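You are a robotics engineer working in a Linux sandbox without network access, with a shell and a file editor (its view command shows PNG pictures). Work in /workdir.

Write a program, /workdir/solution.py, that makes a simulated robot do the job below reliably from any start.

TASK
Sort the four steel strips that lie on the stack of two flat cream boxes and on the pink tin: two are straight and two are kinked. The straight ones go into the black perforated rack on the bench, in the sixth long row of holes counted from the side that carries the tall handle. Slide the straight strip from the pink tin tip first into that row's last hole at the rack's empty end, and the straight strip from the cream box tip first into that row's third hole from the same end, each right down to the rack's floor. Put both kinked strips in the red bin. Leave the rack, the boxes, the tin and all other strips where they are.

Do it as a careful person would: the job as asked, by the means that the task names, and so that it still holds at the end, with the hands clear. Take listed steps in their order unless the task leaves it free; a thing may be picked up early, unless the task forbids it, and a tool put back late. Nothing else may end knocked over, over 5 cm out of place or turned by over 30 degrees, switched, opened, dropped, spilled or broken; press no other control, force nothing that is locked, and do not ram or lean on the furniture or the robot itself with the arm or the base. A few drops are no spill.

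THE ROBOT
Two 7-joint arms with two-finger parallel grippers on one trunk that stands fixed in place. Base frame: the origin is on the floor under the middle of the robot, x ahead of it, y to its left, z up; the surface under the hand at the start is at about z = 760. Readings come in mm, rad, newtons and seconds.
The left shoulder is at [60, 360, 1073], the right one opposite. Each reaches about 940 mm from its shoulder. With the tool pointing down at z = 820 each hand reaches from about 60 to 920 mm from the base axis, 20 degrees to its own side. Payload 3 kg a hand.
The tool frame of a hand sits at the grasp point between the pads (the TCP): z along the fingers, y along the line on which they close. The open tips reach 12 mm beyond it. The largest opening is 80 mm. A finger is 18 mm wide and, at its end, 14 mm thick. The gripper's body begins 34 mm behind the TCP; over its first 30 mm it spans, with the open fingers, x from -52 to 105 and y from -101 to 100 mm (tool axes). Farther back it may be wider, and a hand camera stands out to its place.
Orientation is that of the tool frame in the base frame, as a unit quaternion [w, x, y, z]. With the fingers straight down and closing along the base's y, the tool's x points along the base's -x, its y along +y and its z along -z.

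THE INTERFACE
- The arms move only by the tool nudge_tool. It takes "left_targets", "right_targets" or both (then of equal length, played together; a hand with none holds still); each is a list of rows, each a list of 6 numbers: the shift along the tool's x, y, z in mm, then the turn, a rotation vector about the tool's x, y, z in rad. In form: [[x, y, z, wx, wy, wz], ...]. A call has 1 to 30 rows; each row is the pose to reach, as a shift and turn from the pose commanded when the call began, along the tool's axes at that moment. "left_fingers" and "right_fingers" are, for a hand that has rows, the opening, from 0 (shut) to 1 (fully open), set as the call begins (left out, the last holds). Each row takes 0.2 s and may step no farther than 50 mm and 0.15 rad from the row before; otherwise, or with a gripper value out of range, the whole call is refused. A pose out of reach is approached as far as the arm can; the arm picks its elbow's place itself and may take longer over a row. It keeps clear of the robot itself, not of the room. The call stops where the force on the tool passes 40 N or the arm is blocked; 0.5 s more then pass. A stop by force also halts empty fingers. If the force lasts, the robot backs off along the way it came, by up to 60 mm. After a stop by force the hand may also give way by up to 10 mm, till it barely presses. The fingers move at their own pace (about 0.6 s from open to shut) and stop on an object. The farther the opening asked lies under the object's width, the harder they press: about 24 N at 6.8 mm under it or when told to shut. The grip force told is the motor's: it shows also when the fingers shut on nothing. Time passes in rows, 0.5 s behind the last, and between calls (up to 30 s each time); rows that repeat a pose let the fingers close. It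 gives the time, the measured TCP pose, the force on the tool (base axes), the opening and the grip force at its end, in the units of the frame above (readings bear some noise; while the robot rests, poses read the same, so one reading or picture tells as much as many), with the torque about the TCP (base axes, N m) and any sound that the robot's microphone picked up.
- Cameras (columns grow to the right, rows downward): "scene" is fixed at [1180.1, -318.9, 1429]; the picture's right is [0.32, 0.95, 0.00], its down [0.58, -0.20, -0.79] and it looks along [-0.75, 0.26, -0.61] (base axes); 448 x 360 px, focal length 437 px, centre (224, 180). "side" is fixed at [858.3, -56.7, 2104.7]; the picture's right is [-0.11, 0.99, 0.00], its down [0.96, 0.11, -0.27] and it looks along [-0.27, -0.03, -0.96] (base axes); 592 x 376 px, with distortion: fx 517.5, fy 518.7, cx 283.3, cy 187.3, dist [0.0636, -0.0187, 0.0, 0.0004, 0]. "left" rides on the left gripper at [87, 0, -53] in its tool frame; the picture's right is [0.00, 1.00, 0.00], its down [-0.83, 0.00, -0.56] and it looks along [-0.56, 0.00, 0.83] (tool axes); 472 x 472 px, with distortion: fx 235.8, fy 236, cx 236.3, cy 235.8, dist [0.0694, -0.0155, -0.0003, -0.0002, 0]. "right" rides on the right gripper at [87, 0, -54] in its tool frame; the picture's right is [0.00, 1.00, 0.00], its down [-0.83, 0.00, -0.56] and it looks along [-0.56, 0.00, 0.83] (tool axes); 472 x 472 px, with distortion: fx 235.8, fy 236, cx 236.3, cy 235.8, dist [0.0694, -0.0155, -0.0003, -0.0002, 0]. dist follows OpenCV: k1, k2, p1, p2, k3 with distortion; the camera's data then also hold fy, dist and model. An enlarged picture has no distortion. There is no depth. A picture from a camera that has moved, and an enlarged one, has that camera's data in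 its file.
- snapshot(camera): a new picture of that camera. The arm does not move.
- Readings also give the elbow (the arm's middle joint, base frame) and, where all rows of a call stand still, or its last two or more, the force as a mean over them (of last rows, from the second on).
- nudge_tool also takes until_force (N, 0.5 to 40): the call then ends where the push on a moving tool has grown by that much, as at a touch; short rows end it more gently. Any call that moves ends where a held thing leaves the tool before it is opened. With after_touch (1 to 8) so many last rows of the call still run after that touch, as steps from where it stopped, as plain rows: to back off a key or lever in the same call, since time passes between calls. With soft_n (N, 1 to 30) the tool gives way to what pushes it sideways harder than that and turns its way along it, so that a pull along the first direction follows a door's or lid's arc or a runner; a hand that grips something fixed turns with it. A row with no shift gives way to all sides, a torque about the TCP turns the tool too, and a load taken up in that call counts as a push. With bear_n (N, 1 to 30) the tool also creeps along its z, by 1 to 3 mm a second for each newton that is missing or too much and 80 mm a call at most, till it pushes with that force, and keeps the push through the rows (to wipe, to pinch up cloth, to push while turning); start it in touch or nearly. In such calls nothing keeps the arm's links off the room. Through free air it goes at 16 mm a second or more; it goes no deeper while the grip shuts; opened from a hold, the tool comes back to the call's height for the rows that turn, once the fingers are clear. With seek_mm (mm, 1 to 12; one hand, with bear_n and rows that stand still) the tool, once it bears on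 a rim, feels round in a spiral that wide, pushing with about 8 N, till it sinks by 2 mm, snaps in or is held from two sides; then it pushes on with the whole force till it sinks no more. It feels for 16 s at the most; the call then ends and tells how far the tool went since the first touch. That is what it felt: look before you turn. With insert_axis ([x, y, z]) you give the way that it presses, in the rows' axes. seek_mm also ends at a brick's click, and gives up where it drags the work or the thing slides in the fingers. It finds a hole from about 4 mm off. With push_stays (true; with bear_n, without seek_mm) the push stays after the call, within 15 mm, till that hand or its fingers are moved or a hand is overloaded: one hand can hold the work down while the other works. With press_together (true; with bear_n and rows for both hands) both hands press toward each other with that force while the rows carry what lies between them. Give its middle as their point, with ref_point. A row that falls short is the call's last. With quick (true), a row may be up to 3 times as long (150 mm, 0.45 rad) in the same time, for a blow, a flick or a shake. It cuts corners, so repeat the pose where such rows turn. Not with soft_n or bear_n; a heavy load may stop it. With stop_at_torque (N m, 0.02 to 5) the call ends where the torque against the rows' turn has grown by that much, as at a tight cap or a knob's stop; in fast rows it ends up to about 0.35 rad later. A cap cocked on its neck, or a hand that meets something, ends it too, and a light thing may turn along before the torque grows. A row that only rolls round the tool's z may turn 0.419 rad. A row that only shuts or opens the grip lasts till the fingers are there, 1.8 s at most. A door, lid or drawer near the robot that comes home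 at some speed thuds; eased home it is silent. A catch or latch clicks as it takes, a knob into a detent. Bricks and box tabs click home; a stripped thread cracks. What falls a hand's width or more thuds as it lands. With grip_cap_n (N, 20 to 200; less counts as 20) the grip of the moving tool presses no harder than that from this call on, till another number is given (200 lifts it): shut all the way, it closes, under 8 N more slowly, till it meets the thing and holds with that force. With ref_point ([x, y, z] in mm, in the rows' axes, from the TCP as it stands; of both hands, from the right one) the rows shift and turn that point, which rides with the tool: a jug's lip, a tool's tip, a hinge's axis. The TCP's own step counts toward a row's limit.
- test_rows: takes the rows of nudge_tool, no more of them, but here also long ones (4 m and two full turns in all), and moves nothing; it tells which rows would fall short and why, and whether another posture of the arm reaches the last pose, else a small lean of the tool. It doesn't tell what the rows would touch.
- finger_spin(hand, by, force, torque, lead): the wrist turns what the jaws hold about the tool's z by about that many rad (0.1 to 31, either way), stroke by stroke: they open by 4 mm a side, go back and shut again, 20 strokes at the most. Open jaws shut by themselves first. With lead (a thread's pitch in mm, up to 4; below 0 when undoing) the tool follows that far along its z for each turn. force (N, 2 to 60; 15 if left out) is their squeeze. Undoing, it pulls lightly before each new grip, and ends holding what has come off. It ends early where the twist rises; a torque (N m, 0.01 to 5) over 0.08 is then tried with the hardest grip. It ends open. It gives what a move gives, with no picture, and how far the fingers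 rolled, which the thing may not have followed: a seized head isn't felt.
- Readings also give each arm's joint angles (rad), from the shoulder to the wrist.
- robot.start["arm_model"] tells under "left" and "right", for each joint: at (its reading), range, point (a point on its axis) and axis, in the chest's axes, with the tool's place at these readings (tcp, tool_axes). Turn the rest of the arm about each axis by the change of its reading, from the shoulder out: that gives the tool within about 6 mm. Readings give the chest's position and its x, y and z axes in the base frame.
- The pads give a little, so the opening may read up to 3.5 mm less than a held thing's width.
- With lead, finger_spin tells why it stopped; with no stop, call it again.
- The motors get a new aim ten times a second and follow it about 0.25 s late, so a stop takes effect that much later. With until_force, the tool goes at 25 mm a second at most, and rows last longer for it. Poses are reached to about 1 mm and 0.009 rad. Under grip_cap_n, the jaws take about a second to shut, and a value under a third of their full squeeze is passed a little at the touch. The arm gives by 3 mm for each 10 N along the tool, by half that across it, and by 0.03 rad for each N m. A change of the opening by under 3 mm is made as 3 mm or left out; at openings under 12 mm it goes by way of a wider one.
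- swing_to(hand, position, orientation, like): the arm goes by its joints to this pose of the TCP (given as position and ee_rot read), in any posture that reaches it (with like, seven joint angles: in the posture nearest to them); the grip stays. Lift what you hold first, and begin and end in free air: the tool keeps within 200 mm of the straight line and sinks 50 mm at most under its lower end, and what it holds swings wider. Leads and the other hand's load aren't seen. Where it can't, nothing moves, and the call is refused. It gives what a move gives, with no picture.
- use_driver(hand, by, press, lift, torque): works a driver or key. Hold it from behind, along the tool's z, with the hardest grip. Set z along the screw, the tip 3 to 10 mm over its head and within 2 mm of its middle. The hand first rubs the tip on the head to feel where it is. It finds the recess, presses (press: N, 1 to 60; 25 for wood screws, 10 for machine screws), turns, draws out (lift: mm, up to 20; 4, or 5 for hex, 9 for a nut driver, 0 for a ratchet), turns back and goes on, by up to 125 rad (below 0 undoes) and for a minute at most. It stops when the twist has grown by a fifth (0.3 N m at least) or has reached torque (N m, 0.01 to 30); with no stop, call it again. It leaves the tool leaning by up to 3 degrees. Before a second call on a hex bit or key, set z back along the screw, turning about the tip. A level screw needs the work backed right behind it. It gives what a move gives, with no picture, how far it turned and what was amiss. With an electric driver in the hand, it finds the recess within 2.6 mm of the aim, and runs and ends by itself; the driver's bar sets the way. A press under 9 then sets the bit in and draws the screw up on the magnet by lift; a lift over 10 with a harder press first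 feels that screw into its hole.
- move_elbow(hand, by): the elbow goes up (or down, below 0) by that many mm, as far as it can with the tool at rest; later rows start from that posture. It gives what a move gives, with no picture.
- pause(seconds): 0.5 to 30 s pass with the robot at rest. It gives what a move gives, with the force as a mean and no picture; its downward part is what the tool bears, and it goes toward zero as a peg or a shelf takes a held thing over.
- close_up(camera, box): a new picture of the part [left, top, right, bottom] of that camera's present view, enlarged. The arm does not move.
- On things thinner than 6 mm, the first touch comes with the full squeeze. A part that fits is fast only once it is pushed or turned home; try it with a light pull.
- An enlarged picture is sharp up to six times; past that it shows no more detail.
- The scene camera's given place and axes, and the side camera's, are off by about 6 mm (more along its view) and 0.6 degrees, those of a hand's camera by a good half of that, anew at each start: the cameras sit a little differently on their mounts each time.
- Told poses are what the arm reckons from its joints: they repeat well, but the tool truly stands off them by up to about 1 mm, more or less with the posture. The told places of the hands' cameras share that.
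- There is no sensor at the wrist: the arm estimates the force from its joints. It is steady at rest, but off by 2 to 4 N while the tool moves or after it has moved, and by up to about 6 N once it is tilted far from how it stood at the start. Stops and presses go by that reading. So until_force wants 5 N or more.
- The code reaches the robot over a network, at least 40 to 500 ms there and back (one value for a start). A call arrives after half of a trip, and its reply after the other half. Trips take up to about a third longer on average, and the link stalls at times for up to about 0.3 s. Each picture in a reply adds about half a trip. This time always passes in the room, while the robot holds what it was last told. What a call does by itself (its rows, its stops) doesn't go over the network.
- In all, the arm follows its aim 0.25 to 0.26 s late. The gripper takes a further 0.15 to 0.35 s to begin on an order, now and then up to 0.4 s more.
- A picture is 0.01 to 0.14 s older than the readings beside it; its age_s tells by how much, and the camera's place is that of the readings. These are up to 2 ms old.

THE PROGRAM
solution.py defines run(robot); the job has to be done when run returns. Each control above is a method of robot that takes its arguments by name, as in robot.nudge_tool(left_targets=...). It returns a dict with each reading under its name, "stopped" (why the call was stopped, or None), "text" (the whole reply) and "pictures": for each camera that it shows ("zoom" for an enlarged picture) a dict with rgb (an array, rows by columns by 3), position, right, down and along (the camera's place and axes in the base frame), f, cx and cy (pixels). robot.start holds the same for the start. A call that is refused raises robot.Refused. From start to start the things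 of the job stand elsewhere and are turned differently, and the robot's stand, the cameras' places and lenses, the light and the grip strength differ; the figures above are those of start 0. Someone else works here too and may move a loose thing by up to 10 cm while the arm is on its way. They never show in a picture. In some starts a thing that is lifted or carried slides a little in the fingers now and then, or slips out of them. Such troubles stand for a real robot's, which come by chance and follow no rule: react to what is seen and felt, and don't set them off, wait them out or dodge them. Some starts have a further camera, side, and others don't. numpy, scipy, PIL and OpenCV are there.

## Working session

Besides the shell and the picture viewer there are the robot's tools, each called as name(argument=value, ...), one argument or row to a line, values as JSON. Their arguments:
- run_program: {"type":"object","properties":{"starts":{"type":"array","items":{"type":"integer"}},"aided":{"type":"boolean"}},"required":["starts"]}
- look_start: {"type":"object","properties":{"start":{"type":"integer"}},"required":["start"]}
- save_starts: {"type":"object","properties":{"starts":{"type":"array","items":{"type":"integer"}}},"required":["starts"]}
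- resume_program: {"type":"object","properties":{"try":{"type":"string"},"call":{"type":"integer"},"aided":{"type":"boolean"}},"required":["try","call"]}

Start 0 reads:
time_s: 0.0
left_position: [519.6, 200.0, 1148.2]
left_ee_rot: [-0.001, -0.001, 1.0, 0.001]
left_contact_force: [0.0, 0.0, 0.0]
left_torque: [0.0, 0.0, 0.0]
left_grip_width: 79.9
left_gripper_force: 0.1
left_joint angles: [0.201, -0.23, 0.124, 2.124, 0.03, 1.248, 0.312]
left_elbow: [64.9, 348.9, 1399.2]
right_position: [607.9, -296.1, 1110.9]
right_ee_rot: [0.0, 0.0, 1.0, 0.0]
right_contact_force: [0.0, 0.0, 0.0]
right_torque: [0.0, 0.0, 0.0]
right_grip_width: 79.9
right_gripper_force: 0.0
right_joint angles: [0.084, -0.016, 0.031, 1.983, 0.0, 1.175, 0.117]
right_elbow: [136.9, -350.8, 1389.9]
chest position: [-0.0, 0.0, 1072.9]
chest axes: [[1.0, -0.0002, 0.0], [0.0002, 1.0, 0.0], [0.0, 0.0, 1.0]]
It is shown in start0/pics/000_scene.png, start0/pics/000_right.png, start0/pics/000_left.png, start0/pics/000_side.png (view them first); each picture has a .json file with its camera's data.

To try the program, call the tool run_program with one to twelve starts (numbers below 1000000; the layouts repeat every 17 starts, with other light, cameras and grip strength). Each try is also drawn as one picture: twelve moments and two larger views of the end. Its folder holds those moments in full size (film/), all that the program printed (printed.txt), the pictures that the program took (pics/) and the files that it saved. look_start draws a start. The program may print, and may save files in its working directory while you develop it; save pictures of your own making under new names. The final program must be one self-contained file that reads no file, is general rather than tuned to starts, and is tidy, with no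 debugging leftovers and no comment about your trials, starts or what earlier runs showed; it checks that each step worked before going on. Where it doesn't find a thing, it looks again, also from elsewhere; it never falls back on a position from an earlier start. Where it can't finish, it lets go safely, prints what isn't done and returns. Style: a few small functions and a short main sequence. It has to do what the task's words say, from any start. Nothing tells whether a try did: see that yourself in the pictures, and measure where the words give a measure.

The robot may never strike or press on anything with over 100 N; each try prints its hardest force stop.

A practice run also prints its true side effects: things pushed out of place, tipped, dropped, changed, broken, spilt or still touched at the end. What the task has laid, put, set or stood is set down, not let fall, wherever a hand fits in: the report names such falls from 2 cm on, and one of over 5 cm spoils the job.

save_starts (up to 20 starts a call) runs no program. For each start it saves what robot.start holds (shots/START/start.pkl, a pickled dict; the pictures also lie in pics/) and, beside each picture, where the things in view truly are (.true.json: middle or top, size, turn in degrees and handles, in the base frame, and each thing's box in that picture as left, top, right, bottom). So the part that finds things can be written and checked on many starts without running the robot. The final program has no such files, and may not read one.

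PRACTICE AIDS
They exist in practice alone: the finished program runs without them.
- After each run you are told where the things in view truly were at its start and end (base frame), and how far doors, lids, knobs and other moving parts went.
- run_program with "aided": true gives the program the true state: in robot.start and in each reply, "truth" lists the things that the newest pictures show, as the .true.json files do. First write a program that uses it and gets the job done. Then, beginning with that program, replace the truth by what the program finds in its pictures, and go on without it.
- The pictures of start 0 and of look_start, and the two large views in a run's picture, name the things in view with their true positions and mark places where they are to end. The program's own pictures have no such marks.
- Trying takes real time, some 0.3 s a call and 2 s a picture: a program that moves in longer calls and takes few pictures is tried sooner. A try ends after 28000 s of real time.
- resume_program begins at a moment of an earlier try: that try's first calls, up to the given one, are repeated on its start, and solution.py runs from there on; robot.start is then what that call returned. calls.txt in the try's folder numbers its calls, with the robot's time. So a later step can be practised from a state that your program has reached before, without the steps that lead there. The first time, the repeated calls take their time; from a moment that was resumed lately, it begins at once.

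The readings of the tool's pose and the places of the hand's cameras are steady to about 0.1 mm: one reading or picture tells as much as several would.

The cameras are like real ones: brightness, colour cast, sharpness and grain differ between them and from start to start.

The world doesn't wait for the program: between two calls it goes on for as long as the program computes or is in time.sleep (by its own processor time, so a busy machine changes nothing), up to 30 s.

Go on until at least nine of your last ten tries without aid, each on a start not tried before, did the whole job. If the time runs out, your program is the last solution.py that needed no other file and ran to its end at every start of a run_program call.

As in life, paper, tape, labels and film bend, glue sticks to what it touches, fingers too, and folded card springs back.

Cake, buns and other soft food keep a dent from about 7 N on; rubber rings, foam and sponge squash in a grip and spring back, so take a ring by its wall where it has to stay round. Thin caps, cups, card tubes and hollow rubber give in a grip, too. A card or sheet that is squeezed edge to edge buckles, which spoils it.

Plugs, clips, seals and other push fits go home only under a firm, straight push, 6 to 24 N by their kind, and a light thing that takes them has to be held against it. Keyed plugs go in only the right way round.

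```bash
cd /workdir; ls -laR . | head -50; cat start0/pics/*.json; nproc; python3 -c "import cv2, scipy, numpy; print(cv2.__version__, scipy.__version__, numpy.__version__)"
```

```text
.:
total 16
drwxr-xr-x  4 agent agent 4096 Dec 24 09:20 .
drwxr-xr-x 22 root  root  4096 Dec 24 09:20 ..
drwxr-xr-x  2 agent agent 4096 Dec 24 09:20 pics
drwxr-xr-x  3 agent agent 4096 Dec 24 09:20 start0

./pics:
total 8
drwxr-xr-x 2 agent agent 4096 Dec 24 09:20 .
drwxr-xr-x 4 agent agent 4096 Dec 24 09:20 ..

./start0:
total 12
drwxr-xr-x 3 agent agent 4096 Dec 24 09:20 .
drwxr-xr-x 4 agent agent 4096 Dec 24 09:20 ..
drwxr-xr-x 2 agent agent 4096 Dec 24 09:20 pics

./start0/pics:
total 1316
drwxr-xr-x 2 agent agent   4096 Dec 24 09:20 .
drwxr-xr-x 3 agent agent   4096 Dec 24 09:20 ..
-rw-r--r-- 1 agent agent    273 Jan  1  1970 000_left.json
-rw-r--r-- 1 agent agent 372961 Jan  1  1970 000_left.png
-rw-r--r-- 1 agent agent    270 Jan  1  1970 000_right.json
-rw-r--r-- 1 agent agent 306983 Jan  1  1970 000_right.png
-rw-r--r-- 1 agent agent    197 Jan  1  1970 000_scene.json
-rw-r--r-- 1 agent agent 269083 Jan  1  1970 000_scene.png
-rw-r--r-- 1 agent agent    270 Jan  1  1970 000_side.json
-rw-r--r-- 1 agent agent 368544 Jan  1  1970 000_side.png
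{"position": [433.5, 200.1, 1202.4], "right": [-0.0007, 1.0, 0.0019], "down": [0.8282, -0.0004, 0.5603], "along": [0.5603, 0.002, -0.8282], "f": 235.8, "cx": 236.3, "cy": 235.8, "fy": 236.0, "dist": [0.0694, -0.0155, -0.0003, -0.0002, 0], "model": "radial", "age_s": 0.114}{"position": [521.6, -295.6, 1164.7], "right": [0.0006, 1.0, 0.0004], "down": [0.8278, -0.0008, 0.561], "along": [0.561, -0.0, -0.8278], "f": 235.8, "cx": 236.3, "cy": 235.8, "fy": 236.0, "dist": [0.0694, -0.0155, -0.0003, -0.0002, 0], "model": "radial", "age_s": 0.101}{"position": [1180.1, -318.9, 1429.0], "right": [0.3226, 0.9466, 0.0], "down": [0.5783, -0.1971, -0.7917], "along": [-0.7494, 0.2554, -0.6109], "f": 437.1, "cx": 224.0, "cy": 180.0, "age_s": 0.097}{"position": [858.3, -56.7, 2104.7], "right": [-0.1144, 0.9934, 0.0], "down": [0.9562, 0.1101, -0.2713], "along": [-0.2696, -0.031, -0.9625], "f": 517.5, "cx": 283.3, "cy": 187.3, "fy": 518.7, "dist": [0.0636, -0.0187, 0.0, 0.0004, 0], "model": "radial", "age_s": 0.108}2
4.12.0 1.16.1 2.3.5
```

View /workdir/start0/pics/000_scene.png

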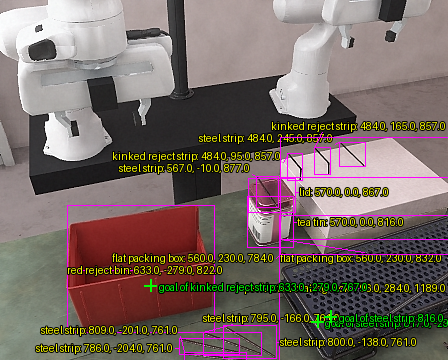

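View /workdir/start0/pics/000_right.png

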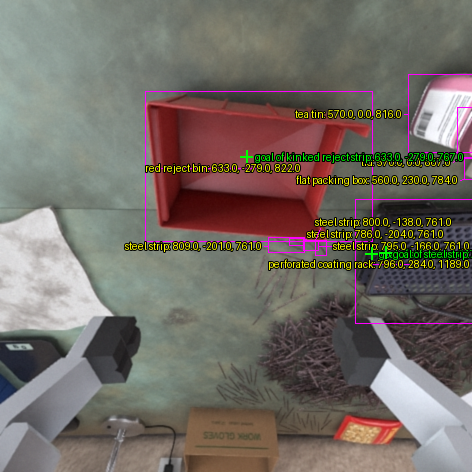

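View /workdir/start0/pics/000_left.png

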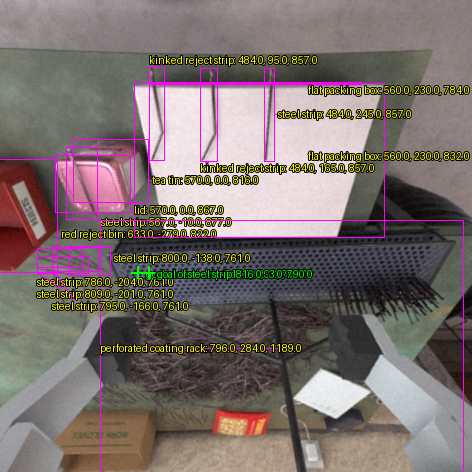

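View /workdir/start0/pics/000_side.png

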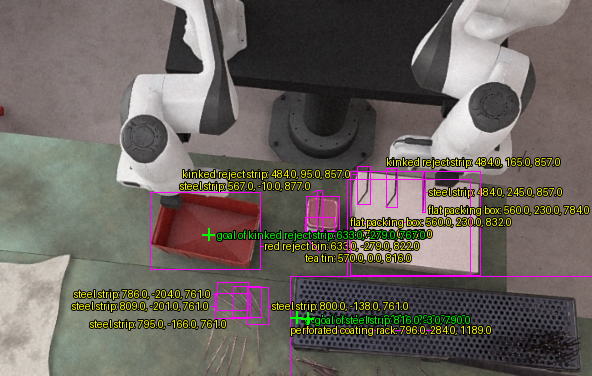

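save_starts(
  starts=[0,1,2,3,4,5,6,7,8,9,10,11,12,13,14,15,16],
)

```text
shots/0: start.pkl, pics/000_scene.true.json, pics/000_right.true.json, pics/000_left.true.json, pics/000_side.true.json
shots/1: start.pkl, pics/000_scene.true.json, pics/000_right.true.json, pics/000_left.true.json, pics/000_side.true.json
shots/2: start.pkl, pics/000_scene.true.json, pics/000_right.true.json, pics/000_left.true.json, pics/000_side.true.json
shots/3: start.pkl, pics/000_scene.true.json, pics/000_right.true.json, pics/000_left.true.json, pics/000_side.true.json
shots/4: start.pkl, pics/000_scene.true.json, pics/000_right.true.json, pics/000_left.true.json, pics/000_side.true.json
shots/5: start.pkl, pics/000_scene.true.json, pics/000_right.true.json, pics/000_left.true.json, pics/000_side.true.json
shots/6: start.pkl, pics/000_scene.true.json, pics/000_right.true.json, pics/000_left.true.json, pics/000_side.true.json
shots/7: start.pkl, pics/000_scene.true.json, pics/000_right.true.json, pics/000_left.true.json, pics/000_side.true.json
shots/8: start.pkl, pics/000_scene.true.json, pics/000_right.true.json, pics/000_left.true.json, pics/000_side.true.json
shots/9: start.pkl, pics/000_scene.true.json, pics/000_right.true.json, pics/000_left.true.json, pics/000_side.true.json
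shots/10: start.pkl, pics/000_scene.true.json, pics/000_right.true.json, pics/000_left.true.json, pics/000_side.true.json
shots/11: start.pkl, pics/000_scene.true.json, pics/000_right.true.json, pics/000_left.true.json, pics/000_side.true.json
shots/12: start.pkl, pics/000_scene.true.json, pics/000_right.true.json, pics/000_left.true.json, pics/000_side.true.json
shots/13: start.pkl, pics/000_scene.true.json, pics/000_right.true.json, pics/000_left.true.json, pics/000_side.true.json
shots/14: start.pkl, pics/000_scene.true.json, pics/000_right.true.json, pics/000_left.true.json, pics/000_side.true.json
shots/15: start.pkl, pics/000_scene.true.json, pics/000_right.true.json, pics/000_left.true.json, pics/000_side.true.json
shots/16: start.pkl, pics/000_scene.true.json, pics/000_right.true.json, pics/000_left.true.json, pics/000_side.true.json
```

```bash
cd /workdir; ls -R shots/0; python3 -c "
import json,pickle
for c in ['side','left']:
    d=json.load(open(f'shots/0/pics/000_{c}.true.json'))
    print(type(d))
    for x in (d if isinstance(d,list) else d.items()): print(x)
s=pickle.load(open('shots/0/start.pkl','rb'))
for k,v in s.items():
    if k!='pictures': print(k,v)
print({k:{a:(b if a!='rgb' else b.shape) for a,b in v.items()} for k,v in s['pictures'].items()})
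"
```

```text
shots/0:
pics
start.pkl

shots/0/pics:
000_left.json
000_left.png
000_left.true.json
000_right.json
000_right.png
000_right.true.json
000_scene.json
000_scene.png
000_scene.true.json
000_side.json
000_side.png
000_side.true.json
<class 'dict'>
('time_s', 0.0)
('things', [{'name': 'steel strip', 'centre': [567.0, -10.0, 877.0], 'size': [104.0, 4.0, 2.0], 'yaw': 0.0, 'tilt': 0, 'foot_top_z': [876.0, 878.0], 'box': [317, 190, 322, 231]}, {'name': 'rack hole 48 in row 6', 'top': [817.0, -29.0, 790.0], 'size': [9.0, 9.0], 'yaw': -88.0}, {'name': 'steel strip', 'centre': [484.0, 245.0, 857.0], 'size': [104.0, 4.0, 2.0], 'yaw': 0.0, 'tilt': 0, 'foot_top_z': [856.0, 858.0], 'box': [422, 171, 425, 212]}, {'name': 'rack hole 46 in row 6', 'top': [816.0, -3.0, 790.0], 'size': [9.0, 9.0], 'yaw': -88.0}, {'name': 'kinked reject strip', 'centre': [484.0, 95.0, 857.0], 'size': [105.0, 26.0, 3.0], 'yaw': 0.0, 'tilt': 0, 'foot_top_z': [856.0, 858.0], 'box': [357, 166, 370, 204]}, {'name': 'red reject bin', 'centre': [633.0, -279.0, 822.0], 'size': [150.0, 235.0, 125.0], 'yaw': 174.0, 'tilt': 0, 'foot_top_z': [760.0, 885.0], 'handles': [[644.0, -165.0, 825.0]], 'box': [150, 192, 260, 269]}, {'name': 'kinked reject strip', 'centre': [484.0, 165.0, 857.0], 'size': [105.0, 26.0, 3.0], 'yaw': 0.0, 'tilt': 0, 'foot_top_z': [856.0, 858.0], 'box': [386, 168, 397, 207]}, {'name': 'flat packing box', 'centre': [560.0, 230.0, 832.0], 'size': [300.0, 220.0, 48.0], 'yaw': -90.0, 'tilt': 0, 'foot_top_z': [808.0, 856.0], 'box': [350, 171, 480, 275]}, {'name': 'lid', 'centre': [570.0, 0.0, 867.0], 'size': [82.0, 82.0, 18.0], 'yaw': -90.0, 'tilt': 0, 'foot_top_z': [858.0, 876.0], 'box': [306, 196, 339, 231]}, {'name': 'flat packing box', 'centre': [560.0, 230.0, 784.0], 'size': [300.0, 220.0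, 48.0], 'yaw': -90.0, 'tilt': 0, 'foot_top_z': [760.0, 808.0], 'box': [347, 179, 470, 276]}, {'name': 'perforated coating rack', 'centre': [796.0, 284.0, 1189.0], 'size': [666.0, 182.0, 859.0], 'yaw': -88.0, 'tilt': 0, 'foot_top_z': [759.0, 1618.0], 'handles': [[871.0, 287.0, 1060.0]], 'box': [290, 276, 597, 389]}, {'name': 'tea tin', 'centre': [570.0, 0.0, 816.0], 'size': [74.0, 74.0, 113.0], 'yaw': -90.0, 'tilt': 0, 'foot_top_z': [760.0, 873.0], 'box': [305, 217, 334, 236]}, {'name': 'steel strip', 'centre': [786.0, -204.0, 761.0], 'size': [104.0, 4.0, 2.0], 'yaw': 57.0, 'tilt': 0, 'foot_top_z': [760.0, 762.0], 'box': [217, 282, 248, 310]}, {'name': 'steel strip', 'centre': [809.0, -201.0, 761.0], 'size': [104.0, 4.0, 2.0], 'yaw': 64.0, 'tilt': 0, 'foot_top_z': [760.0, 762.0], 'box': [215, 293, 250, 318]}, {'name': 'steel strip', 'centre': [795.0, -166.0, 761.0], 'size': [104.0, 4.0, 2.0], 'yaw': 49.0, 'tilt': 0, 'foot_top_z': [760.0, 762.0], 'box': [233, 286, 261, 317]}, {'name': 'steel strip', 'centre': [800.0, -138.0, 761.0], 'size': [104.0, 4.0, 2.0], 'yaw': 36.0, 'tilt': 0, 'foot_top_z': [760.0, 762.0], 'box': [247, 287, 268, 324]}])
<class 'dict'>
('time_s', 0.0)
('things', [{'name': 'steel strip', 'centre': [567.0, -10.0, 877.0], 'size': [104.0, 4.0, 2.0], 'yaw': 0.0, 'tilt': 0, 'foot_top_z': [876.0, 878.0], 'box': [66, 147, 97, 219]}, {'name': 'rack hole 48 in row 6', 'top': [817.0, -29.0, 790.0], 'size': [9.0, 9.0], 'yaw': -88.0}, {'name': 'steel strip', 'centre': [484.0, 245.0, 857.0], 'size': [104.0, 4.0, 2.0], 'yaw': 0.0, 'tilt': 0, 'foot_top_z': [856.0, 858.0], 'box': [264, 68, 274, 161]}, {'name': 'rack hole 46 in row 6', 'top': [816.0, -3.0, 790.0], 'size': [9.0, 9.0], 'yaw': -88.0}, {'name': 'kinked reject strip', 'centre': [484.0, 95.0, 857.0], 'size':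 [105.0, 26.0, 3.0], 'yaw': 0.0, 'tilt': 0, 'foot_top_z': [856.0, 858.0], 'box': [149, 67, 164, 160]}, {'name': 'red reject bin', 'centre': [633.0, -279.0, 822.0], 'size': [150.0, 235.0, 125.0], 'yaw': 174.0, 'tilt': 0, 'foot_top_z': [760.0, 885.0], 'handles': [[644.0, -165.0, 825.0]], 'box': [-3, 159, 57, 272]}, {'name': 'kinked reject strip', 'centre': [484.0, 165.0, 857.0], 'size': [105.0, 26.0, 3.0], 'yaw': 0.0, 'tilt': 0, 'foot_top_z': [856.0, 858.0], 'box': [200, 68, 217, 161]}, {'name': 'flat packing box', 'centre': [560.0, 230.0, 832.0], 'size': [300.0, 220.0, 48.0], 'yaw': -90.0, 'tilt': 0, 'foot_top_z': [808.0, 856.0], 'box': [134, 83, 384, 237]}, {'name': 'lid', 'centre': [570.0, 0.0, 867.0], 'size': [82.0, 82.0, 18.0], 'yaw': -90.0, 'tilt': 0, 'foot_top_z': [858.0, 876.0], 'box': [55, 155, 130, 212]}, {'name': 'flat packing box', 'centre': [560.0, 230.0, 784.0], 'size': [300.0, 220.0, 48.0], 'yaw': -90.0, 'tilt': 0, 'foot_top_z': [760.0, 808.0], 'box': [149, 82, 361, 84]}, {'name': 'perforated coating rack', 'centre': [796.0, 284.0, 1189.0], 'size': [666.0, 182.0, 859.0], 'yaw': -88.0, 'tilt': 0, 'foot_top_z': [759.0, 1618.0], 'handles': [[871.0, 287.0, 1060.0]], 'box': [100, 220, 463, 477]}, {'name': 'tea tin', 'centre': [570.0, 0.0, 816.0], 'size': [74.0, 74.0, 113.0], 'yaw': -90.0, 'tilt': 0, 'foot_top_z': [760.0, 873.0], 'box': [73, 139, 148, 202]}, {'name': 'steel strip', 'centre': [786.0, -204.0, 761.0], 'size': [104.0, 4.0, 2.0], 'yaw': 57.0, 'tilt': 0, 'foot_top_z': [760.0, 762.0], 'box': [37, 248, 82, 267]}, {'name': 'steel strip', 'centre': [809.0, -201.0, 761.0], 'size': [104.0, 4.0, 2.0], 'yaw': 64.0, 'tilt': 0, 'foot_top_z': [760.0, 762.0], 'box': [37, 256, 88, 273]}, {'name': 'steel strip', 'centre': [795.0, -166.0, 761.0], 'size': [104.0, 4.0,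 2.0], 'yaw': 49.0, 'tilt': 0, 'foot_top_z': [760.0, 762.0], 'box': [52, 247, 99, 271]}, {'name': 'steel strip', 'centre': [800.0, -138.0, 761.0], 'size': [104.0, 4.0, 2.0], 'yaw': 36.0, 'tilt': 0, 'foot_top_z': [760.0, 762.0], 'box': [69, 246, 110, 275]}])
stopped None
text time_s: 0.0
left_position: [519.6, 200.0, 1148.2]
left_ee_rot: [-0.001, -0.001, 1.0, 0.001]
left_contact_force: [0.0, 0.0, 0.0]
left_torque: [0.0, 0.0, 0.0]
left_grip_width: 79.9
left_gripper_force: 0.1
left_joint angles: [0.201, -0.23, 0.124, 2.124, 0.03, 1.248, 0.312]
left_elbow: [64.9, 348.9, 1399.2]
right_position: [607.9, -296.1, 1110.9]
right_ee_rot: [0.0, 0.0, 1.0, 0.0]
right_contact_force: [0.0, 0.0, 0.0]
right_torque: [0.0, 0.0, 0.0]
right_grip_width: 79.9
right_gripper_force: 0.0
right_joint angles: [0.084, -0.016, 0.031, 1.983, 0.0, 1.175, 0.117]
right_elbow: [136.9, -350.8, 1389.9]
chest position: [-0.0, 0.0, 1072.9]
chest axes: [[1.0, -0.0002, 0.0], [0.0002, 1.0, 0.0], [0.0, 0.0, 1.0]]
time_s 0.0
left_position [519.6, 200.0, 1148.2]
left_ee_rot [-0.001, -0.001, 1.0, 0.001]
left_contact_force [0.0, 0.0, 0.0]
left_torque [0.0, 0.0, 0.0]
left_grip_width 79.9
left_gripper_force 0.1
left_joint angles [0.201, -0.23, 0.124, 2.124, 0.03, 1.248, 0.312]
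left_elbow [64.9, 348.9, 1399.2]
right_position [607.9, -296.1, 1110.9]
right_ee_rot [0.0, 0.0, 1.0, 0.0]
right_contact_force [0.0, 0.0, 0.0]
right_torque [0.0, 0.0, 0.0]
right_grip_width 79.9
right_gripper_force 0.0
right_joint angles [0.084, -0.016, 0.031, 1.983, 0.0, 1.175, 0.117]
right_elbow [136.9, -350.8, 1389.9]
chest position [-0.0, 0.0, 1072.9]
chest axes [[1.0, -0.0002, 0.0], [0.0002, 1.0, 0.0], [0.0, 0.0, 1.0]]
arm_model {'left': {'at': [0.20089, -0.23056, 0.12305, 2.12337, 0.02897, 1.24861, 0.31276], 'range': [[-2.86234, 2.86234], [-1.72788, 1.72788], [-2.86234, 2.86234], [0.10472, 3.03687], [-2.86234, 2.86234], [-0.57596, 3.12414], [-3.64774, 2.07694]], 'point': [[60.0, 360.0, 0.0], [60.0, 360.0, 0.0], [-10.7, 374.4, 307.6], [65.3, 348.6, 326.3], [436.1, 226.7, 282.4], [436.1, 226.7, 282.4], [519.7, 199.8, 175.3]], 'axis': [[0.0, 0.0, -1.0], [0.1995, 0.9799, 0.0], [0.2239, -0.0456, -0.9736], [0.3152, 0.9486, 0.0281], [-0.9025, 0.2904, 0.3181], [0.3066, 0.9519, 0.0007], [0.0012, -0.0011, 1.0]], 'slides': [False, False, False, False, False, False, False], 'tcp': [519.6, 199.9, 75.3], 'tool_axes': [[-1.0, -0.0011, 0.0012], [-0.0011, 1.0, 0.0011], [-0.0012, 0.0011, -1.0]]}, 'right': {'at': [0.08412, -0.01518, 0.03229, 1.982, 0.0, 1.1753, 0.11659], 'range': [[-2.86234, 2.86234], [-1.72788, 1.72788], [-2.86234, 2.86234], [0.10472, 3.03687], [-2.86234, 2.86234], [-0.57596, 3.12414], [-3.64774, 2.07694]], 'point': [[60.0, -360.0, 0.0], [60.0, -360.0, 0.0], [55.2, -360.4, 316.0], [137.2, -350.8, 317.2], [520.7, -306.0, 245.2], [520.7, -306.0, 245.2], [608.0, -295.9, 138.1]], 'axis': [[0.0, 0.0, 1.0], [-0.084, 0.9965, 0.0], [-0.0151, -0.0013, 0.9999], [-0.1161, 0.9932, -0.0005], [0.9164, 0.1069, -0.3858], [-0.1161, 0.9932, -0.0005], [-0.0006, -0.0006, -1.0]], 'slides':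 [False, False, False, False, False, False, False], 'tcp': [608.0, -295.9, 38.1], 'tool_axes': [[-1.0, 0.0002, 0.0006], [0.0002, 1.0, -0.0006], [-0.0006, -0.0006, -1.0]]}}
{'scene': {'position': array([1180.1, -318.9, 1429. ]), 'right': array([0.3226, 0.9466, 0.    ]), 'down': array([ 0.5783, -0.1971, -0.7917]), 'along': array([-0.7494,  0.2554, -0.6109]), 'f': 437.1, 'cx': 224.0, 'cy': 180.0, 'age_s': 0.097, 'rgb': (360, 448, 3)}, 'right': {'position': array([ 521.6, -295.6, 1164.7]), 'right': array([6.e-04, 1.e+00, 4.e-04]), 'down': array([ 8.278e-01, -8.000e-04,  5.610e-01]), 'along': array([ 0.561 , -0.    , -0.8278]), 'f': 235.8, 'cx': 236.3, 'cy': 235.8, 'fy': 236.0, 'dist': array([ 0.0694, -0.0155, -0.0003, -0.0002,  0.    ]), 'model': 'radial', 'age_s': 0.101, 'rgb': (472, 472, 3)}, 'left': {'position': array([ 433.5,  200.1, 1202.4]), 'right': array([-7.0e-04,  1.0e+00,  1.9e-03]), 'down': array([ 8.282e-01, -4.000e-04,  5.603e-01]), 'along': array([ 0.5603,  0.002 , -0.8282]), 'f': 235.8, 'cx': 236.3, 'cy': 235.8, 'fy': 236.0, 'dist': array([ 0.0694, -0.0155, -0.0003, -0.0002,  0.    ]), 'model': 'radial', 'age_s': 0.114, 'rgb': (472, 472, 3)}, 'side': {'position': array([ 858.3,  -56.7, 2104.7]), 'right': array([-0.1144,  0.9934,  0.    ]), 'down': array([ 0.9562,  0.1101, -0.2713]), 'along': array([-0.2696, -0.031 , -0.9625]), 'f': 517.5, 'cx': 283.3, 'cy': 187.3, 'fy': 518.7, 'dist': array([ 0.0636, -0.0187,  0.    ,  0.0004,  0.    ]), 'model': 'radial', 'age_s': 0.108, 'rgb': (376, 592, 3)}}
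```

```bash
cd /workdir; cat > tab.py <<'E'
import json,pickle,glob,sys,os
def truth(s):
    T={}
    for f in glob.glob(f'shots/{s}/pics/*.true.json'):
        for t in json.load(open(f))['things']:
            T[(t['name'],tuple(t.get('centre',t.get('top'))))]=t
    return [T[k] for k in sorted(T)]
if __name__=='__main__':
  for s in map(int,sys.argv[1:]):
    st=pickle.load(open(f'shots/{s}/start.pkl','rb'))
    print('==',s,list(st['pictures']),st['left_position'],st['right_position'],st['chest position'],st['pictures']['scene']['position'],st['pictures']['left']['f'], st['pictures']['left']['rgb'].shape)
    for t in truth(s):
        c=t.get('centre',t.get('top'))
        if t['name']=='steel strip' and c[2]<800 or t['name']=='lid': continue
        print('   ',t['name'],c,t['size'],t['yaw'],t.get('handles',''))
E
python3 tab.py $(seq 0 16)
```

```text
== 0 ['scene', 'right', 'left', 'side'] [519.6, 200.0, 1148.2] [607.9, -296.1, 1110.9] [-0.0, 0.0, 1072.9] [1180.1 -318.9 1429. ] 235.8 (472, 472, 3)
    flat packing box [560.0, 230.0, 784.0] [300.0, 220.0, 48.0] -90.0 
    flat packing box [560.0, 230.0, 832.0] [300.0, 220.0, 48.0] -90.0 
    kinked reject strip [484.0, 95.0, 857.0] [105.0, 26.0, 3.0] 0.0 
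    kinked reject strip [484.0, 165.0, 857.0] [105.0, 26.0, 3.0] 0.0 
    perforated coating rack [796.0, 284.0, 1189.0] [666.0, 182.0, 859.0] -88.0 [[871.0, 287.0, 1060.0]]
    rack hole 46 in row 6 [816.0, -3.0, 790.0] [9.0, 9.0] -88.0 
    rack hole 48 in row 6 [817.0, -29.0, 790.0] [9.0, 9.0] -88.0 
    red reject bin [633.0, -279.0, 822.0] [150.0, 235.0, 125.0] 174.0 [[644.0, -165.0, 825.0]]
    steel strip [484.0, 245.0, 857.0] [104.0, 4.0, 2.0] 0.0 
    steel strip [567.0, -10.0, 877.0] [104.0, 4.0, 2.0] 0.0 
    tea tin [570.0, 0.0, 816.0] [74.0, 74.0, 113.0] -90.0 
== 1 ['scene', 'right', 'left', 'side'] [598.2, 324.9, 1134.7] [495.2, -152.9, 1130.9] [-0.2, 0.0, 1073.0] [1720.6 -453.  1947. ] 235.8 (472, 472, 3)
    flat packing box [560.0, 230.0, 784.0] [300.0, 220.0, 48.0] -90.0 
    flat packing box [560.0, 230.0, 832.0] [300.0, 220.0, 48.0] -90.0 
    kinked reject strip [484.0, 95.0, 857.0] [105.0, 26.0, 3.0] 0.0 
    kinked reject strip [484.0, 165.0, 857.0] [105.0, 26.0, 3.0] 0.0 
    perforated coating rack [796.0, 284.0, 1189.0] [666.0, 182.0, 859.0] -88.0 [[871.0, 287.0, 1060.0]]
    rack hole 46 in row 6 [816.0, -2.0, 790.0] [9.0, 9.0] -88.0 
    rack hole 48 in row 6 [817.0, -29.0, 790.0] [9.0, 9.0] -88.0 
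    red reject bin [544.0, -273.0, 822.0] [150.0, 235.0, 125.0] 173.0 [[558.0, -159.0, 825.0]]
    steel strip [484.0, 245.0, 857.0] [104.0, 4.0, 2.0] 0.0 
    steel strip [567.0, -10.0, 877.0] [104.0, 4.0, 2.0] 0.0 
    steel strip [817.0, 430.0, 841.0] [104.0, 4.0, 2.0] 32.0 
    steel strip [822.0, 441.0, 841.0] [104.0, 4.0, 2.0] 92.0 
    steel strip [834.0, 421.0, 841.0] [104.0, 4.0, 2.0] 92.0 
    steel strip [840.0, 412.0, 841.0] [104.0, 4.0, 2.0] 152.0 
    tea tin [570.0, 0.0, 816.0] [74.0, 74.0, 113.0] -90.0 
== 2 ['scene', 'right', 'left', 'side'] [626.4, 304.0, 1199.2] [527.9, -139.9, 1143.1] [-0.0, -0.0, 1073.1] [ 967.4 -547.6 1518.7] 235.8 (472, 472, 3)
    flat packing box [560.0, 230.0, 784.0] [300.0, 220.0, 48.0] -90.0 
    flat packing box [560.0, 230.0, 832.0] [300.0, 220.0, 48.0] -90.0 
    kinked reject strip [484.0, 95.0, 857.0] [105.0, 26.0, 3.0] 0.0 
    kinked reject strip [484.0, 165.0, 857.0] [105.0, 26.0, 3.0] 0.0 
    perforated coating rack [796.0, 284.0, 1189.0] [666.0, 182.0, 859.0] -88.0 [[871.0, 287.0, 1060.0]]
    rack hole 46 in row 6 [816.0, -2.0, 790.0] [9.0, 9.0] -88.0 
    rack hole 48 in row 6 [817.0, -29.0, 790.0] [9.0, 9.0] -88.0 
    red reject bin [609.0, -239.0, 822.0] [150.0, 235.0, 125.0] 25.0 [[657.0, -343.0, 825.0]]
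    steel strip [484.0, 245.0, 857.0] [104.0, 4.0, 2.0] 0.0 
    steel strip [567.0, -10.0, 877.0] [104.0, 4.0, 2.0] 0.0 
    steel strip [817.0, 430.0, 841.0] [104.0, 4.0, 2.0] 32.0 
    steel strip [822.0, 441.0, 841.0] [104.0, 4.0, 2.0] 92.0 
    steel strip [834.0, 421.0, 841.0] [104.0, 4.0, 2.0] 92.0 
    steel strip [840.0, 412.0, 841.0] [104.0, 4.0, 2.0] 152.0 
    tea tin [570.0, 0.0, 816.0] [74.0, 74.0, 113.0] -90.0 
== 3 ['scene', 'right', 'left', 'side'] [545.9, 314.7, 1181.2] [516.0, -126.1, 1137.7] [0.1, -0.1, 1073.0] [ 984.2  255.2 1619.7] 235.8 (472, 472, 3)
    flat packing box [510.0, 280.0, 784.0] [300.0, 220.0, 48.0] -90.0 
    flat packing box [510.0, 280.0, 832.0] [300.0, 220.0, 48.0] -90.0 
    kinked reject strip [434.0, 145.0, 857.0] [105.0, 26.0, 3.0] 0.0 
    kinked reject strip [434.0, 215.0, 857.0] [105.0, 26.0, 3.0] 0.0 
    perforated coating rack [746.0, 334.0, 1189.0] [666.0, 182.0, 859.0] -88.0 [[821.0, 337.0, 1060.0]]
    rack hole 46 in row 6 [766.0, 48.0, 790.0] [9.0, 9.0] -88.0 
    rack hole 48 in row 6 [767.0, 21.0, 790.0] [9.0, 9.0] -88.0 
    red reject bin [516.0, -327.0, 822.0] [150.0, 235.0, 125.0] -102.0 [[404.0, -304.0, 825.0]]
    steel strip [434.0, 295.0, 857.0] [104.0, 4.0, 2.0] 0.0 
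    steel strip [517.0, 40.0, 877.0] [104.0, 4.0, 2.0] 0.0 
    steel strip [767.0, 480.0, 841.0] [104.0, 4.0, 2.0] 32.0 
    steel strip [790.0, 462.0, 841.0] [104.0, 4.0, 2.0] 152.0 
    tea tin [520.0, 50.0, 816.0] [74.0, 74.0, 113.0] -90.0 
== 4 ['scene', 'right', 'left', 'side'] [564.6, 369.9, 1128.2] [519.6, -170.6, 1110.5] [-0.0, -0.1, 1073.2] [1163.6  192.1 1497.5] 235.8 (472, 472, 3)
    flat packing box [510.0, 280.0, 784.0] [300.0, 220.0, 48.0] -90.0 
    flat packing box [510.0, 280.0, 832.0] [300.0, 220.0, 48.0] -90.0 
    kinked reject strip [434.0, 145.0, 857.0] [105.0, 26.0, 3.0] 0.0 
    kinked reject strip [434.0, 215.0, 857.0] [105.0, 26.0, 3.0] 0.0 
    perforated coating rack [746.0, 334.0, 1189.0] [666.0, 182.0, 859.0] -88.0 [[821.0, 337.0, 1060.0]]
    rack hole 46 in row 6 [766.0, 48.0, 790.0] [9.0, 9.0] -88.0 
    rack hole 48 in row 6 [767.0, 21.0, 790.0] [9.0, 9.0] -88.0 
    red reject bin [498.0, -329.0, 822.0] [150.0, 235.0, 125.0] -20.0 [[459.0, -437.0, 825.0]]
    steel strip [434.0, 295.0, 857.0] [104.0, 4.0, 2.0] 0.0 
    steel strip [517.0, 40.0, 877.0] [104.0, 4.0, 2.0] 0.0 
    steel strip [767.0, 480.0, 841.0] [104.0, 4.0, 2.0] 32.0 
    steel strip [772.0, 491.0, 841.0] [104.0, 4.0, 2.0] 92.0 
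    steel strip [784.0, 471.0, 841.0] [104.0, 4.0, 2.0] 92.0 
    steel strip [790.0, 462.0, 841.0] [104.0, 4.0, 2.0] 152.0 
    tea tin [520.0, 50.0, 816.0] [74.0, 74.0, 113.0] -90.0 
== 5 ['scene', 'right', 'left', 'side'] [534.8, 234.9, 1136.8] [620.4, -204.2, 1197.6] [0.1, 0.1, 1073.0] [ 967.1  133.8 1655.3] 235.8 (472, 472, 3)
    flat packing box [560.0, 230.0, 784.0] [300.0, 220.0, 48.0] -90.0 
    flat packing box [560.0, 230.0, 832.0] [300.0, 220.0, 48.0] -90.0 
    kinked reject strip [484.0, 95.0, 857.0] [105.0, 26.0, 3.0] 0.0 
    kinked reject strip [484.0, 165.0, 857.0] [105.0, 26.0, 3.0] 0.0 
    perforated coating rack [796.0, 284.0, 1189.0] [666.0, 182.0, 859.0] -88.0 [[871.0, 287.0, 1060.0]]
    rack hole 46 in row 6 [816.0, -2.0, 790.0] [9.0, 9.0] -88.0 
    rack hole 48 in row 6 [817.0, -29.0, 790.0] [9.0, 9.0] -88.0 
    red reject bin [515.0, -278.0, 822.0] [150.0, 235.0, 125.0] -98.0 [[402.0, -262.0, 825.0]]
    steel strip [484.0, 245.0, 857.0] [104.0, 4.0, 2.0] 0.0 
    steel strip [567.0, -10.0, 877.0] [104.0, 4.0, 2.0] 0.0 
    tea tin [570.0, 0.0, 816.0] [74.0, 74.0, 113.0] -90.0 
== 6 ['scene', 'right', 'left', 'side'] [563.0, 222.1, 1160.1] [558.8, -179.4, 1192.4] [-0.2, -0.0, 1073.0] [1103.8  -38.1 1575.5] 235.8 (472, 472, 3)
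    flat packing box [560.0, 230.0, 784.0] [300.0, 220.0, 48.0] -90.0 
    flat packing box [560.0, 230.0, 832.0] [300.0, 220.0, 48.0] -90.0 
    kinked reject strip [484.0, 95.0, 857.0] [105.0, 26.0, 3.0] 0.0 
    kinked reject strip [484.0, 165.0, 857.0] [105.0, 26.0, 3.0] 0.0 
    perforated coating rack [796.0, 284.0, 1189.0] [666.0, 182.0, 859.0] -88.0 [[871.0, 287.0, 1060.0]]
    rack hole 46 in row 6 [816.0, -3.0, 790.0] [9.0, 9.0] -88.0 
    rack hole 48 in row 6 [817.0, -29.0, 790.0] [9.0, 9.0] -88.0 
    red reject bin [535.0, -262.0, 822.0] [150.0, 235.0, 125.0] -115.0 [[431.0, -214.0, 825.0]]
    steel strip [484.0, 245.0, 857.0] [104.0, 4.0, 2.0] 0.0 
    steel strip [567.0, -10.0, 877.0] [104.0, 4.0, 2.0] 0.0 
    tea tin [570.0, 0.0, 816.0] [74.0, 74.0, 113.0] -90.0 
== 7 ['scene', 'right', 'left', 'side'] [484.3, 216.9, 1106.1] [473.3, -248.5, 1165.1] [0.2, 0.1, 1073.1] [1195.4 -718.6 1793.5] 235.8 (472, 472, 3)
    flat packing box [510.0, 180.0, 784.0] [300.0, 220.0, 48.0] -90.0 
    flat packing box [510.0, 180.0, 832.0] [300.0, 220.0, 48.0] -90.0 
    kinked reject strip [434.0, 45.0, 857.0] [105.0, 26.0, 3.0] 0.0 
    kinked reject strip [434.0, 115.0, 857.0] [105.0, 26.0, 3.0] 0.0 
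    perforated coating rack [746.0, 234.0, 1189.0] [666.0, 182.0, 859.0] -88.0 [[821.0, 237.0, 1060.0]]
    rack hole 46 in row 6 [766.0, -53.0, 790.0] [9.0, 9.0] -88.0 
    rack hole 48 in row 6 [767.0, -79.0, 790.0] [9.0, 9.0] -88.0 
    red reject bin [486.0, -460.0, 822.0] [150.0, 235.0, 125.0] 90.0 [[600.0, -460.0, 825.0]]
    steel strip [434.0, 195.0, 857.0] [104.0, 4.0, 2.0] 0.0 
    steel strip [517.0, -60.0, 877.0] [104.0, 4.0, 2.0] 0.0 
    steel strip [767.0, 380.0, 841.0] [104.0, 4.0, 2.0] 32.0 
    steel strip [772.0, 391.0, 841.0] [104.0, 4.0, 2.0] 92.0 
    steel strip [785.0, 371.0, 841.0] [104.0, 4.0, 2.0] 92.0 
    steel strip [790.0, 361.0, 841.0] [104.0, 4.0, 2.0] 152.0 
    tea tin [520.0, -50.0, 816.0] [74.0, 74.0, 113.0] -90.0 
== 8 ['scene', 'right', 'left', 'side'] [468.4, 236.5, 1118.2] [587.9, -238.1, 1194.4] [-0.0, 0.3, 1073.1] [1280.9   99.6 1904.5] 235.8 (472, 472, 3)
    flat packing box [560.0, 180.0, 784.0] [300.0, 220.0, 48.0] -90.0 
    flat packing box [560.0, 180.0, 832.0] [300.0, 220.0, 48.0] -90.0 
    kinked reject strip [484.0, 45.0, 857.0] [105.0, 26.0, 3.0] 0.0 
    kinked reject strip [484.0, 115.0, 857.0] [105.0, 26.0, 3.0] 0.0 
    perforated coating rack [796.0, 234.0, 1189.0] [666.0, 182.0, 859.0] -88.0 [[871.0, 237.0, 1060.0]]
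    rack hole 46 in row 6 [816.0, -53.0, 790.0] [9.0, 9.0] -88.0 
    rack hole 48 in row 6 [817.0, -79.0, 790.0] [9.0, 9.0] -88.0 
    red reject bin [623.0, -299.0, 822.0] [150.0, 235.0, 125.0] 101.0 [[735.0, -277.0, 825.0]]
    steel strip [484.0, 195.0, 857.0] [104.0, 4.0, 2.0] 0.0 
    steel strip [567.0, -60.0, 877.0] [104.0, 4.0, 2.0] 0.0 
    tea tin [570.0, -50.0, 816.0] [74.0, 74.0, 113.0] -90.0 
== 9 ['scene', 'right', 'left', 'side'] [526.5, 272.8, 1113.3] [535.1, -175.2, 1180.2] [-0.0, -0.0, 1073.0] [1114.9  136.6 1443.8] 235.8 (472, 472, 3)
    flat packing box [510.0, 230.0, 784.0] [300.0, 220.0, 48.0] -90.0 
    flat packing box [510.0, 230.0, 832.0] [300.0, 220.0, 48.0] -90.0 
    kinked reject strip [434.0, 95.0, 857.0] [105.0, 26.0, 3.0] 0.0 
    kinked reject strip [434.0, 165.0, 857.0] [105.0, 26.0, 3.0] 0.0 
    perforated coating rack [746.0, 284.0, 1189.0] [666.0, 182.0, 859.0] -88.0 [[821.0, 287.0, 1060.0]]
    rack hole 46 in row 6 [766.0, -3.0, 790.0] [9.0, 9.0] -88.0 
    rack hole 48 in row 6 [767.0, -29.0, 790.0] [9.0, 9.0] -88.0 
    red reject bin [502.0, -198.0, 822.0] [150.0, 235.0, 125.0] -80.0 [[389.0, -219.0, 825.0]]
    steel strip [434.0, 245.0, 857.0] [104.0, 4.0, 2.0] 0.0 
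    steel strip [517.0, -10.0, 877.0] [104.0, 4.0, 2.0] 0.0 
    steel strip [767.0, 430.0, 841.0] [104.0, 4.0, 2.0] 32.0 
    steel strip [772.0, 441.0, 841.0] [104.0, 4.0, 2.0] 92.0 
    steel strip [772.0, 454.0, 841.0] [104.0, 4.0, 2.0] 92.0 
    steel strip [785.0, 421.0, 841.0] [104.0, 4.0, 2.0] 92.0 
    steel strip [790.0, 411.0, 841.0] [104.0, 4.0, 2.0] 152.0 
== 10 ['scene', 'right', 'left', 'side'] [543.9, 245.1, 1120.1] [503.7, -143.3, 1143.5] [-0.2, 0.0, 1073.0] [1135.5 -430.1 1521.3] 235.8 (472, 472, 3)
    flat packing box [560.0, 280.0, 784.0] [300.0, 220.0, 48.0] -90.0 
    flat packing box [560.0, 280.0, 832.0] [300.0, 220.0, 48.0] -90.0 
    kinked reject strip [484.0, 145.0, 857.0] [105.0, 26.0, 3.0] 0.0 
    kinked reject strip [484.0, 215.0, 857.0] [105.0, 26.0, 3.0] 0.0 
    perforated coating rack [796.0, 334.0, 1189.0] [666.0, 182.0, 859.0] -88.0 [[871.0, 337.0, 1060.0]]
    rack hole 46 in row 6 [816.0, 47.0, 790.0] [9.0, 9.0] -88.0 
    rack hole 48 in row 6 [817.0, 21.0, 790.0] [9.0, 9.0] -88.0 
    red reject bin [578.0, -354.0, 822.0] [150.0, 235.0, 125.0] 41.0 [[653.0, -441.0, 825.0]]
    steel strip [484.0, 295.0, 857.0] [104.0, 4.0, 2.0] 0.0 
    steel strip [567.0, 40.0, 877.0] [104.0, 4.0, 2.0] 0.0 
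    tea tin [570.0, 50.0, 816.0] [74.0, 74.0, 113.0] -90.0 
== 11 ['scene', 'right', 'left', 'side'] [590.4, 304.1, 1193.8] [623.0, -216.4, 1195.8] [-0.0, -0.1, 1073.1] [ 948.2  203.2 1657.3] 235.8 (472, 472, 3)
    flat packing box [510.0, 230.0, 784.0] [300.0, 220.0, 48.0] -90.0 
    flat packing box [510.0, 230.0, 832.0] [300.0, 220.0, 48.0] -90.0 
    kinked reject strip [434.0, 95.0, 857.0] [105.0, 26.0, 3.0] 0.0 
    kinked reject strip [434.0, 165.0, 857.0] [105.0, 26.0, 3.0] 0.0 
    perforated coating rack [746.0, 284.0, 1189.0] [666.0, 182.0, 859.0] -88.0 [[821.0, 287.0, 1060.0]]
    rack hole 46 in row 6 [766.0, -2.0, 790.0] [9.0, 9.0] -88.0 
    rack hole 48 in row 6 [767.0, -29.0, 790.0] [9.0, 9.0] -88.0 
    red reject bin [581.0, -225.0, 822.0] [150.0, 235.0, 125.0] -94.0 [[467.0, -217.0, 825.0]]
    steel strip [434.0, 245.0, 857.0] [104.0, 4.0, 2.0] 0.0 
    steel strip [517.0, -10.0, 877.0] [104.0, 4.0, 2.0] 0.0 
    steel strip [760.0, 473.0, 841.0] [104.0, 4.0, 2.0] 92.0 
    steel strip [767.0, 430.0, 841.0] [104.0, 4.0, 2.0] 32.0 
    steel strip [772.0, 454.0, 841.0] [104.0, 4.0, 2.0] 92.0 
    steel strip [784.0, 421.0, 841.0] [104.0, 4.0, 2.0] 92.0 
    steel strip [790.0, 412.0, 841.0] [104.0, 4.0, 2.0] 152.0 
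== 12 ['scene', 'right', 'left', 'side'] [545.6, 160.1, 1102.7] [535.8, -270.9, 1108.6] [0.0, 0.1, 1073.1] [1249.7 -172.7 1502.1] 235.8 (472, 472, 3)
    flat packing box [560.0, 180.0, 784.0] [300.0, 220.0, 48.0] -90.0 
    flat packing box [560.0, 180.0, 832.0] [300.0, 220.0, 48.0] -90.0 
    kinked reject strip [484.0, 45.0, 857.0] [105.0, 26.0, 3.0] 0.0 
    kinked reject strip [484.0, 115.0, 857.0] [105.0, 26.0, 3.0] 0.0 
    perforated coating rack [796.0, 234.0, 1189.0] [666.0, 182.0, 859.0] -88.0 [[871.0, 237.0, 1060.0]]
    rack hole 46 in row 6 [816.0, -53.0, 790.0] [9.0, 9.0] -88.0 
    rack hole 48 in row 6 [817.0, -79.0, 790.0] [9.0, 9.0] -88.0 
    red reject bin [647.0, -472.0, 822.0] [150.0, 235.0, 125.0] 97.0 [[761.0, -458.0, 825.0]]
    steel strip [484.0, 195.0, 857.0] [104.0, 4.0, 2.0] 0.0 
    steel strip [567.0, -60.0, 877.0] [104.0, 4.0, 2.0] 0.0 
    steel strip [817.0, 380.0, 841.0] [104.0, 4.0, 2.0] 32.0 
    steel strip [840.0, 361.0, 841.0] [104.0, 4.0, 2.0] 152.0 
    tea tin [570.0, -50.0, 816.0] [74.0, 74.0, 113.0] -90.0 
== 13 ['scene', 'right', 'left', 'side'] [559.9, 208.1, 1131.3] [573.3, -222.5, 1123.4] [0.0, 0.2, 1072.9] [ 941.6  165.4 1611.4] 235.8 (472, 472, 3)
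    flat packing box [510.0, 180.0, 784.0] [300.0, 220.0, 48.0] -90.0 
    flat packing box [510.0, 180.0, 832.0] [300.0, 220.0, 48.0] -90.0 
    kinked reject strip [434.0, 45.0, 857.0] [105.0, 26.0, 3.0] 0.0 
    kinked reject strip [434.0, 115.0, 857.0] [105.0, 26.0, 3.0] 0.0 
    perforated coating rack [746.0, 234.0, 1189.0] [666.0, 182.0, 859.0] -88.0 [[821.0, 237.0, 1060.0]]
    rack hole 46 in row 6 [766.0, -53.0, 790.0] [9.0, 9.0] -88.0 
    rack hole 48 in row 6 [767.0, -79.0, 790.0] [9.0, 9.0] -88.0 
    red reject bin [519.0, -386.0, 822.0] [150.0, 235.0, 125.0] -88.0 [[404.0, -389.0, 825.0]]
    steel strip [434.0, 195.0, 857.0] [104.0, 4.0, 2.0] 0.0 
    steel strip [517.0, -60.0, 877.0] [104.0, 4.0, 2.0] 0.0 
    steel strip [767.0, 380.0, 841.0] [104.0, 4.0, 2.0] 32.0 
    steel strip [790.0, 361.0, 841.0] [104.0, 4.0, 2.0] 152.0 
    tea tin [520.0, -50.0, 816.0] [74.0, 74.0, 113.0] -90.0 
== 14 ['scene', 'right', 'left', 'side'] [636.8, 223.9, 1109.7] [590.7, -217.3, 1125.8] [0.0, 0.1, 1073.0] [1371.5 -437.2 1727.6] 235.8 (472, 472, 3)
    flat packing box [510.0, 230.0, 784.0] [300.0, 220.0, 48.0] -90.0 
    flat packing box [510.0, 230.0, 832.0] [300.0, 220.0, 48.0] -90.0 
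    kinked reject strip [434.0, 95.0, 857.0] [105.0, 26.0, 3.0] 0.0 
    kinked reject strip [434.0, 165.0, 857.0] [105.0, 26.0, 3.0] 0.0 
    perforated coating rack [746.0, 284.0, 1189.0] [666.0, 182.0, 859.0] -88.0 [[821.0, 287.0, 1060.0]]
    rack hole 46 in row 6 [766.0, -3.0, 790.0] [9.0, 9.0] -88.0 
    rack hole 48 in row 6 [767.0, -29.0, 790.0] [9.0, 9.0] -88.0 
    red reject bin [511.0, -358.0, 822.0] [150.0, 235.0, 125.0] -147.0 [[448.0, -263.0, 825.0]]
    steel strip [434.0, 245.0, 857.0] [104.0, 4.0, 2.0] 0.0 
    steel strip [517.0, -10.0, 877.0] [104.0, 4.0, 2.0] 0.0 
    steel strip [767.0, 430.0, 841.0] [104.0, 4.0, 2.0] 32.0 
    steel strip [772.0, 441.0, 841.0] [104.0, 4.0, 2.0] 92.0 
    steel strip [785.0, 421.0, 841.0] [104.0, 4.0, 2.0] 92.0 
    steel strip [790.0, 411.0, 841.0] [104.0, 4.0, 2.0] 152.0 
    steel strip [796.0, 428.0, 841.0] [104.0, 4.0, 2.0] 92.0 
== 15 ['scene', 'right', 'left', 'side'] [522.4, 205.4, 1191.9] [568.4, -289.1, 1194.4] [-0.1, -0.1, 1072.9] [ 940.4   97.4 1659.9] 235.8 (472, 472, 3)
    flat packing box [510.0, 180.0, 784.0] [300.0, 220.0, 48.0] -90.0 
    flat packing box [510.0, 180.0, 832.0] [300.0, 220.0, 48.0] -90.0 
    kinked reject strip [434.0, 45.0, 857.0] [105.0, 26.0, 3.0] 0.0 
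    kinked reject strip [434.0, 115.0, 857.0] [105.0, 26.0, 3.0] 0.0 
    perforated coating rack [746.0, 234.0, 1189.0] [666.0, 182.0, 859.0] -88.0 [[821.0, 237.0, 1060.0]]
    rack hole 46 in row 6 [766.0, -52.0, 790.0] [9.0, 9.0] -88.0 
    rack hole 48 in row 6 [767.0, -79.0, 790.0] [9.0, 9.0] -88.0 
    red reject bin [466.0, -331.0, 822.0] [150.0, 235.0, 125.0] 130.0 [[554.0, -258.0, 825.0]]
    steel strip [434.0, 195.0, 857.0] [104.0, 4.0, 2.0] 0.0 
    steel strip [517.0, -60.0, 877.0] [104.0, 4.0, 2.0] 0.0 
== 16 ['scene', 'right', 'left', 'side'] [531.0, 274.5, 1184.0] [579.4, -280.9, 1169.7] [-0.1, -0.0, 1073.0] [1231.8    6.6 1407.9] 235.8 (472, 472, 3)
    flat packing box [510.0, 230.0, 784.0] [300.0, 220.0, 48.0] -90.0 
    flat packing box [510.0, 230.0, 832.0] [300.0, 220.0, 48.0] -90.0 
    kinked reject strip [434.0, 95.0, 857.0] [105.0, 26.0, 3.0] 0.0 
    kinked reject strip [434.0, 165.0, 857.0] [105.0, 26.0, 3.0] 0.0 
    perforated coating rack [746.0, 284.0, 1189.0] [666.0, 182.0, 859.0] -88.0 [[821.0, 287.0, 1060.0]]
    rack hole 46 in row 6 [766.0, -2.0, 790.0] [9.0, 9.0] -88.0 
    rack hole 48 in row 6 [767.0, -29.0, 790.0] [9.0, 9.0] -88.0 
    red reject bin [581.0, -341.0, 822.0] [150.0, 235.0, 125.0] 90.0 [[695.0, -341.0, 825.0]]
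    steel strip [434.0, 245.0, 857.0] [104.0, 4.0, 2.0] 0.0 
    steel strip [517.0, -10.0, 877.0] [104.0, 4.0, 2.0] 0.0 
    steel strip [767.0, 430.0, 841.0] [104.0, 4.0, 2.0] 32.0 
```

```bash
cd /workdir; mkdir -p v; python3 -c "
import cv2,numpy as np
for cam in ['left','scene','side','right']:
    ims=[cv2.imread(f'shots/{s}/pics/000_{cam}.png') for s in range(12)]
    print([i.shape for i in ims])
    h,w=ims[0].shape[:2]
    ims=[cv2.resize(i,(w,h)) for i in ims]
    cv2.imwrite(f'v/all_{cam}.png',np.vstack([np.hstack(ims[i:i+4]) for i in (0,4,8)]))
"
```

```text
[(472, 472, 3), (472, 472, 3), (472, 472, 3), (472, 472, 3), (472, 472, 3), (472, 472, 3), (472, 472, 3), (472, 472, 3), (472, 472, 3), (472, 472, 3), (472, 472, 3), (472, 472, 3)]
[(360, 448, 3), (360, 448, 3), (360, 448, 3), (360, 448, 3), (360, 448, 3), (360, 448, 3), (360, 448, 3), (360, 448, 3), (360, 448, 3), (360, 448, 3), (360, 448, 3), (360, 448, 3)]
[(376, 592, 3), (376, 592, 3), (376, 592, 3), (376, 592, 3), (376, 592, 3), (376, 592, 3), (376, 592, 3), (376, 592, 3), (376, 592, 3), (376, 592, 3), (376, 592, 3), (376, 592, 3)]
[(472, 472, 3), (472, 472, 3), (472, 472, 3), (472, 472, 3), (472, 472, 3), (472, 472, 3), (472, 472, 3), (472, 472, 3), (472, 472, 3), (472, 472, 3), (472, 472, 3), (472, 472, 3)]
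```

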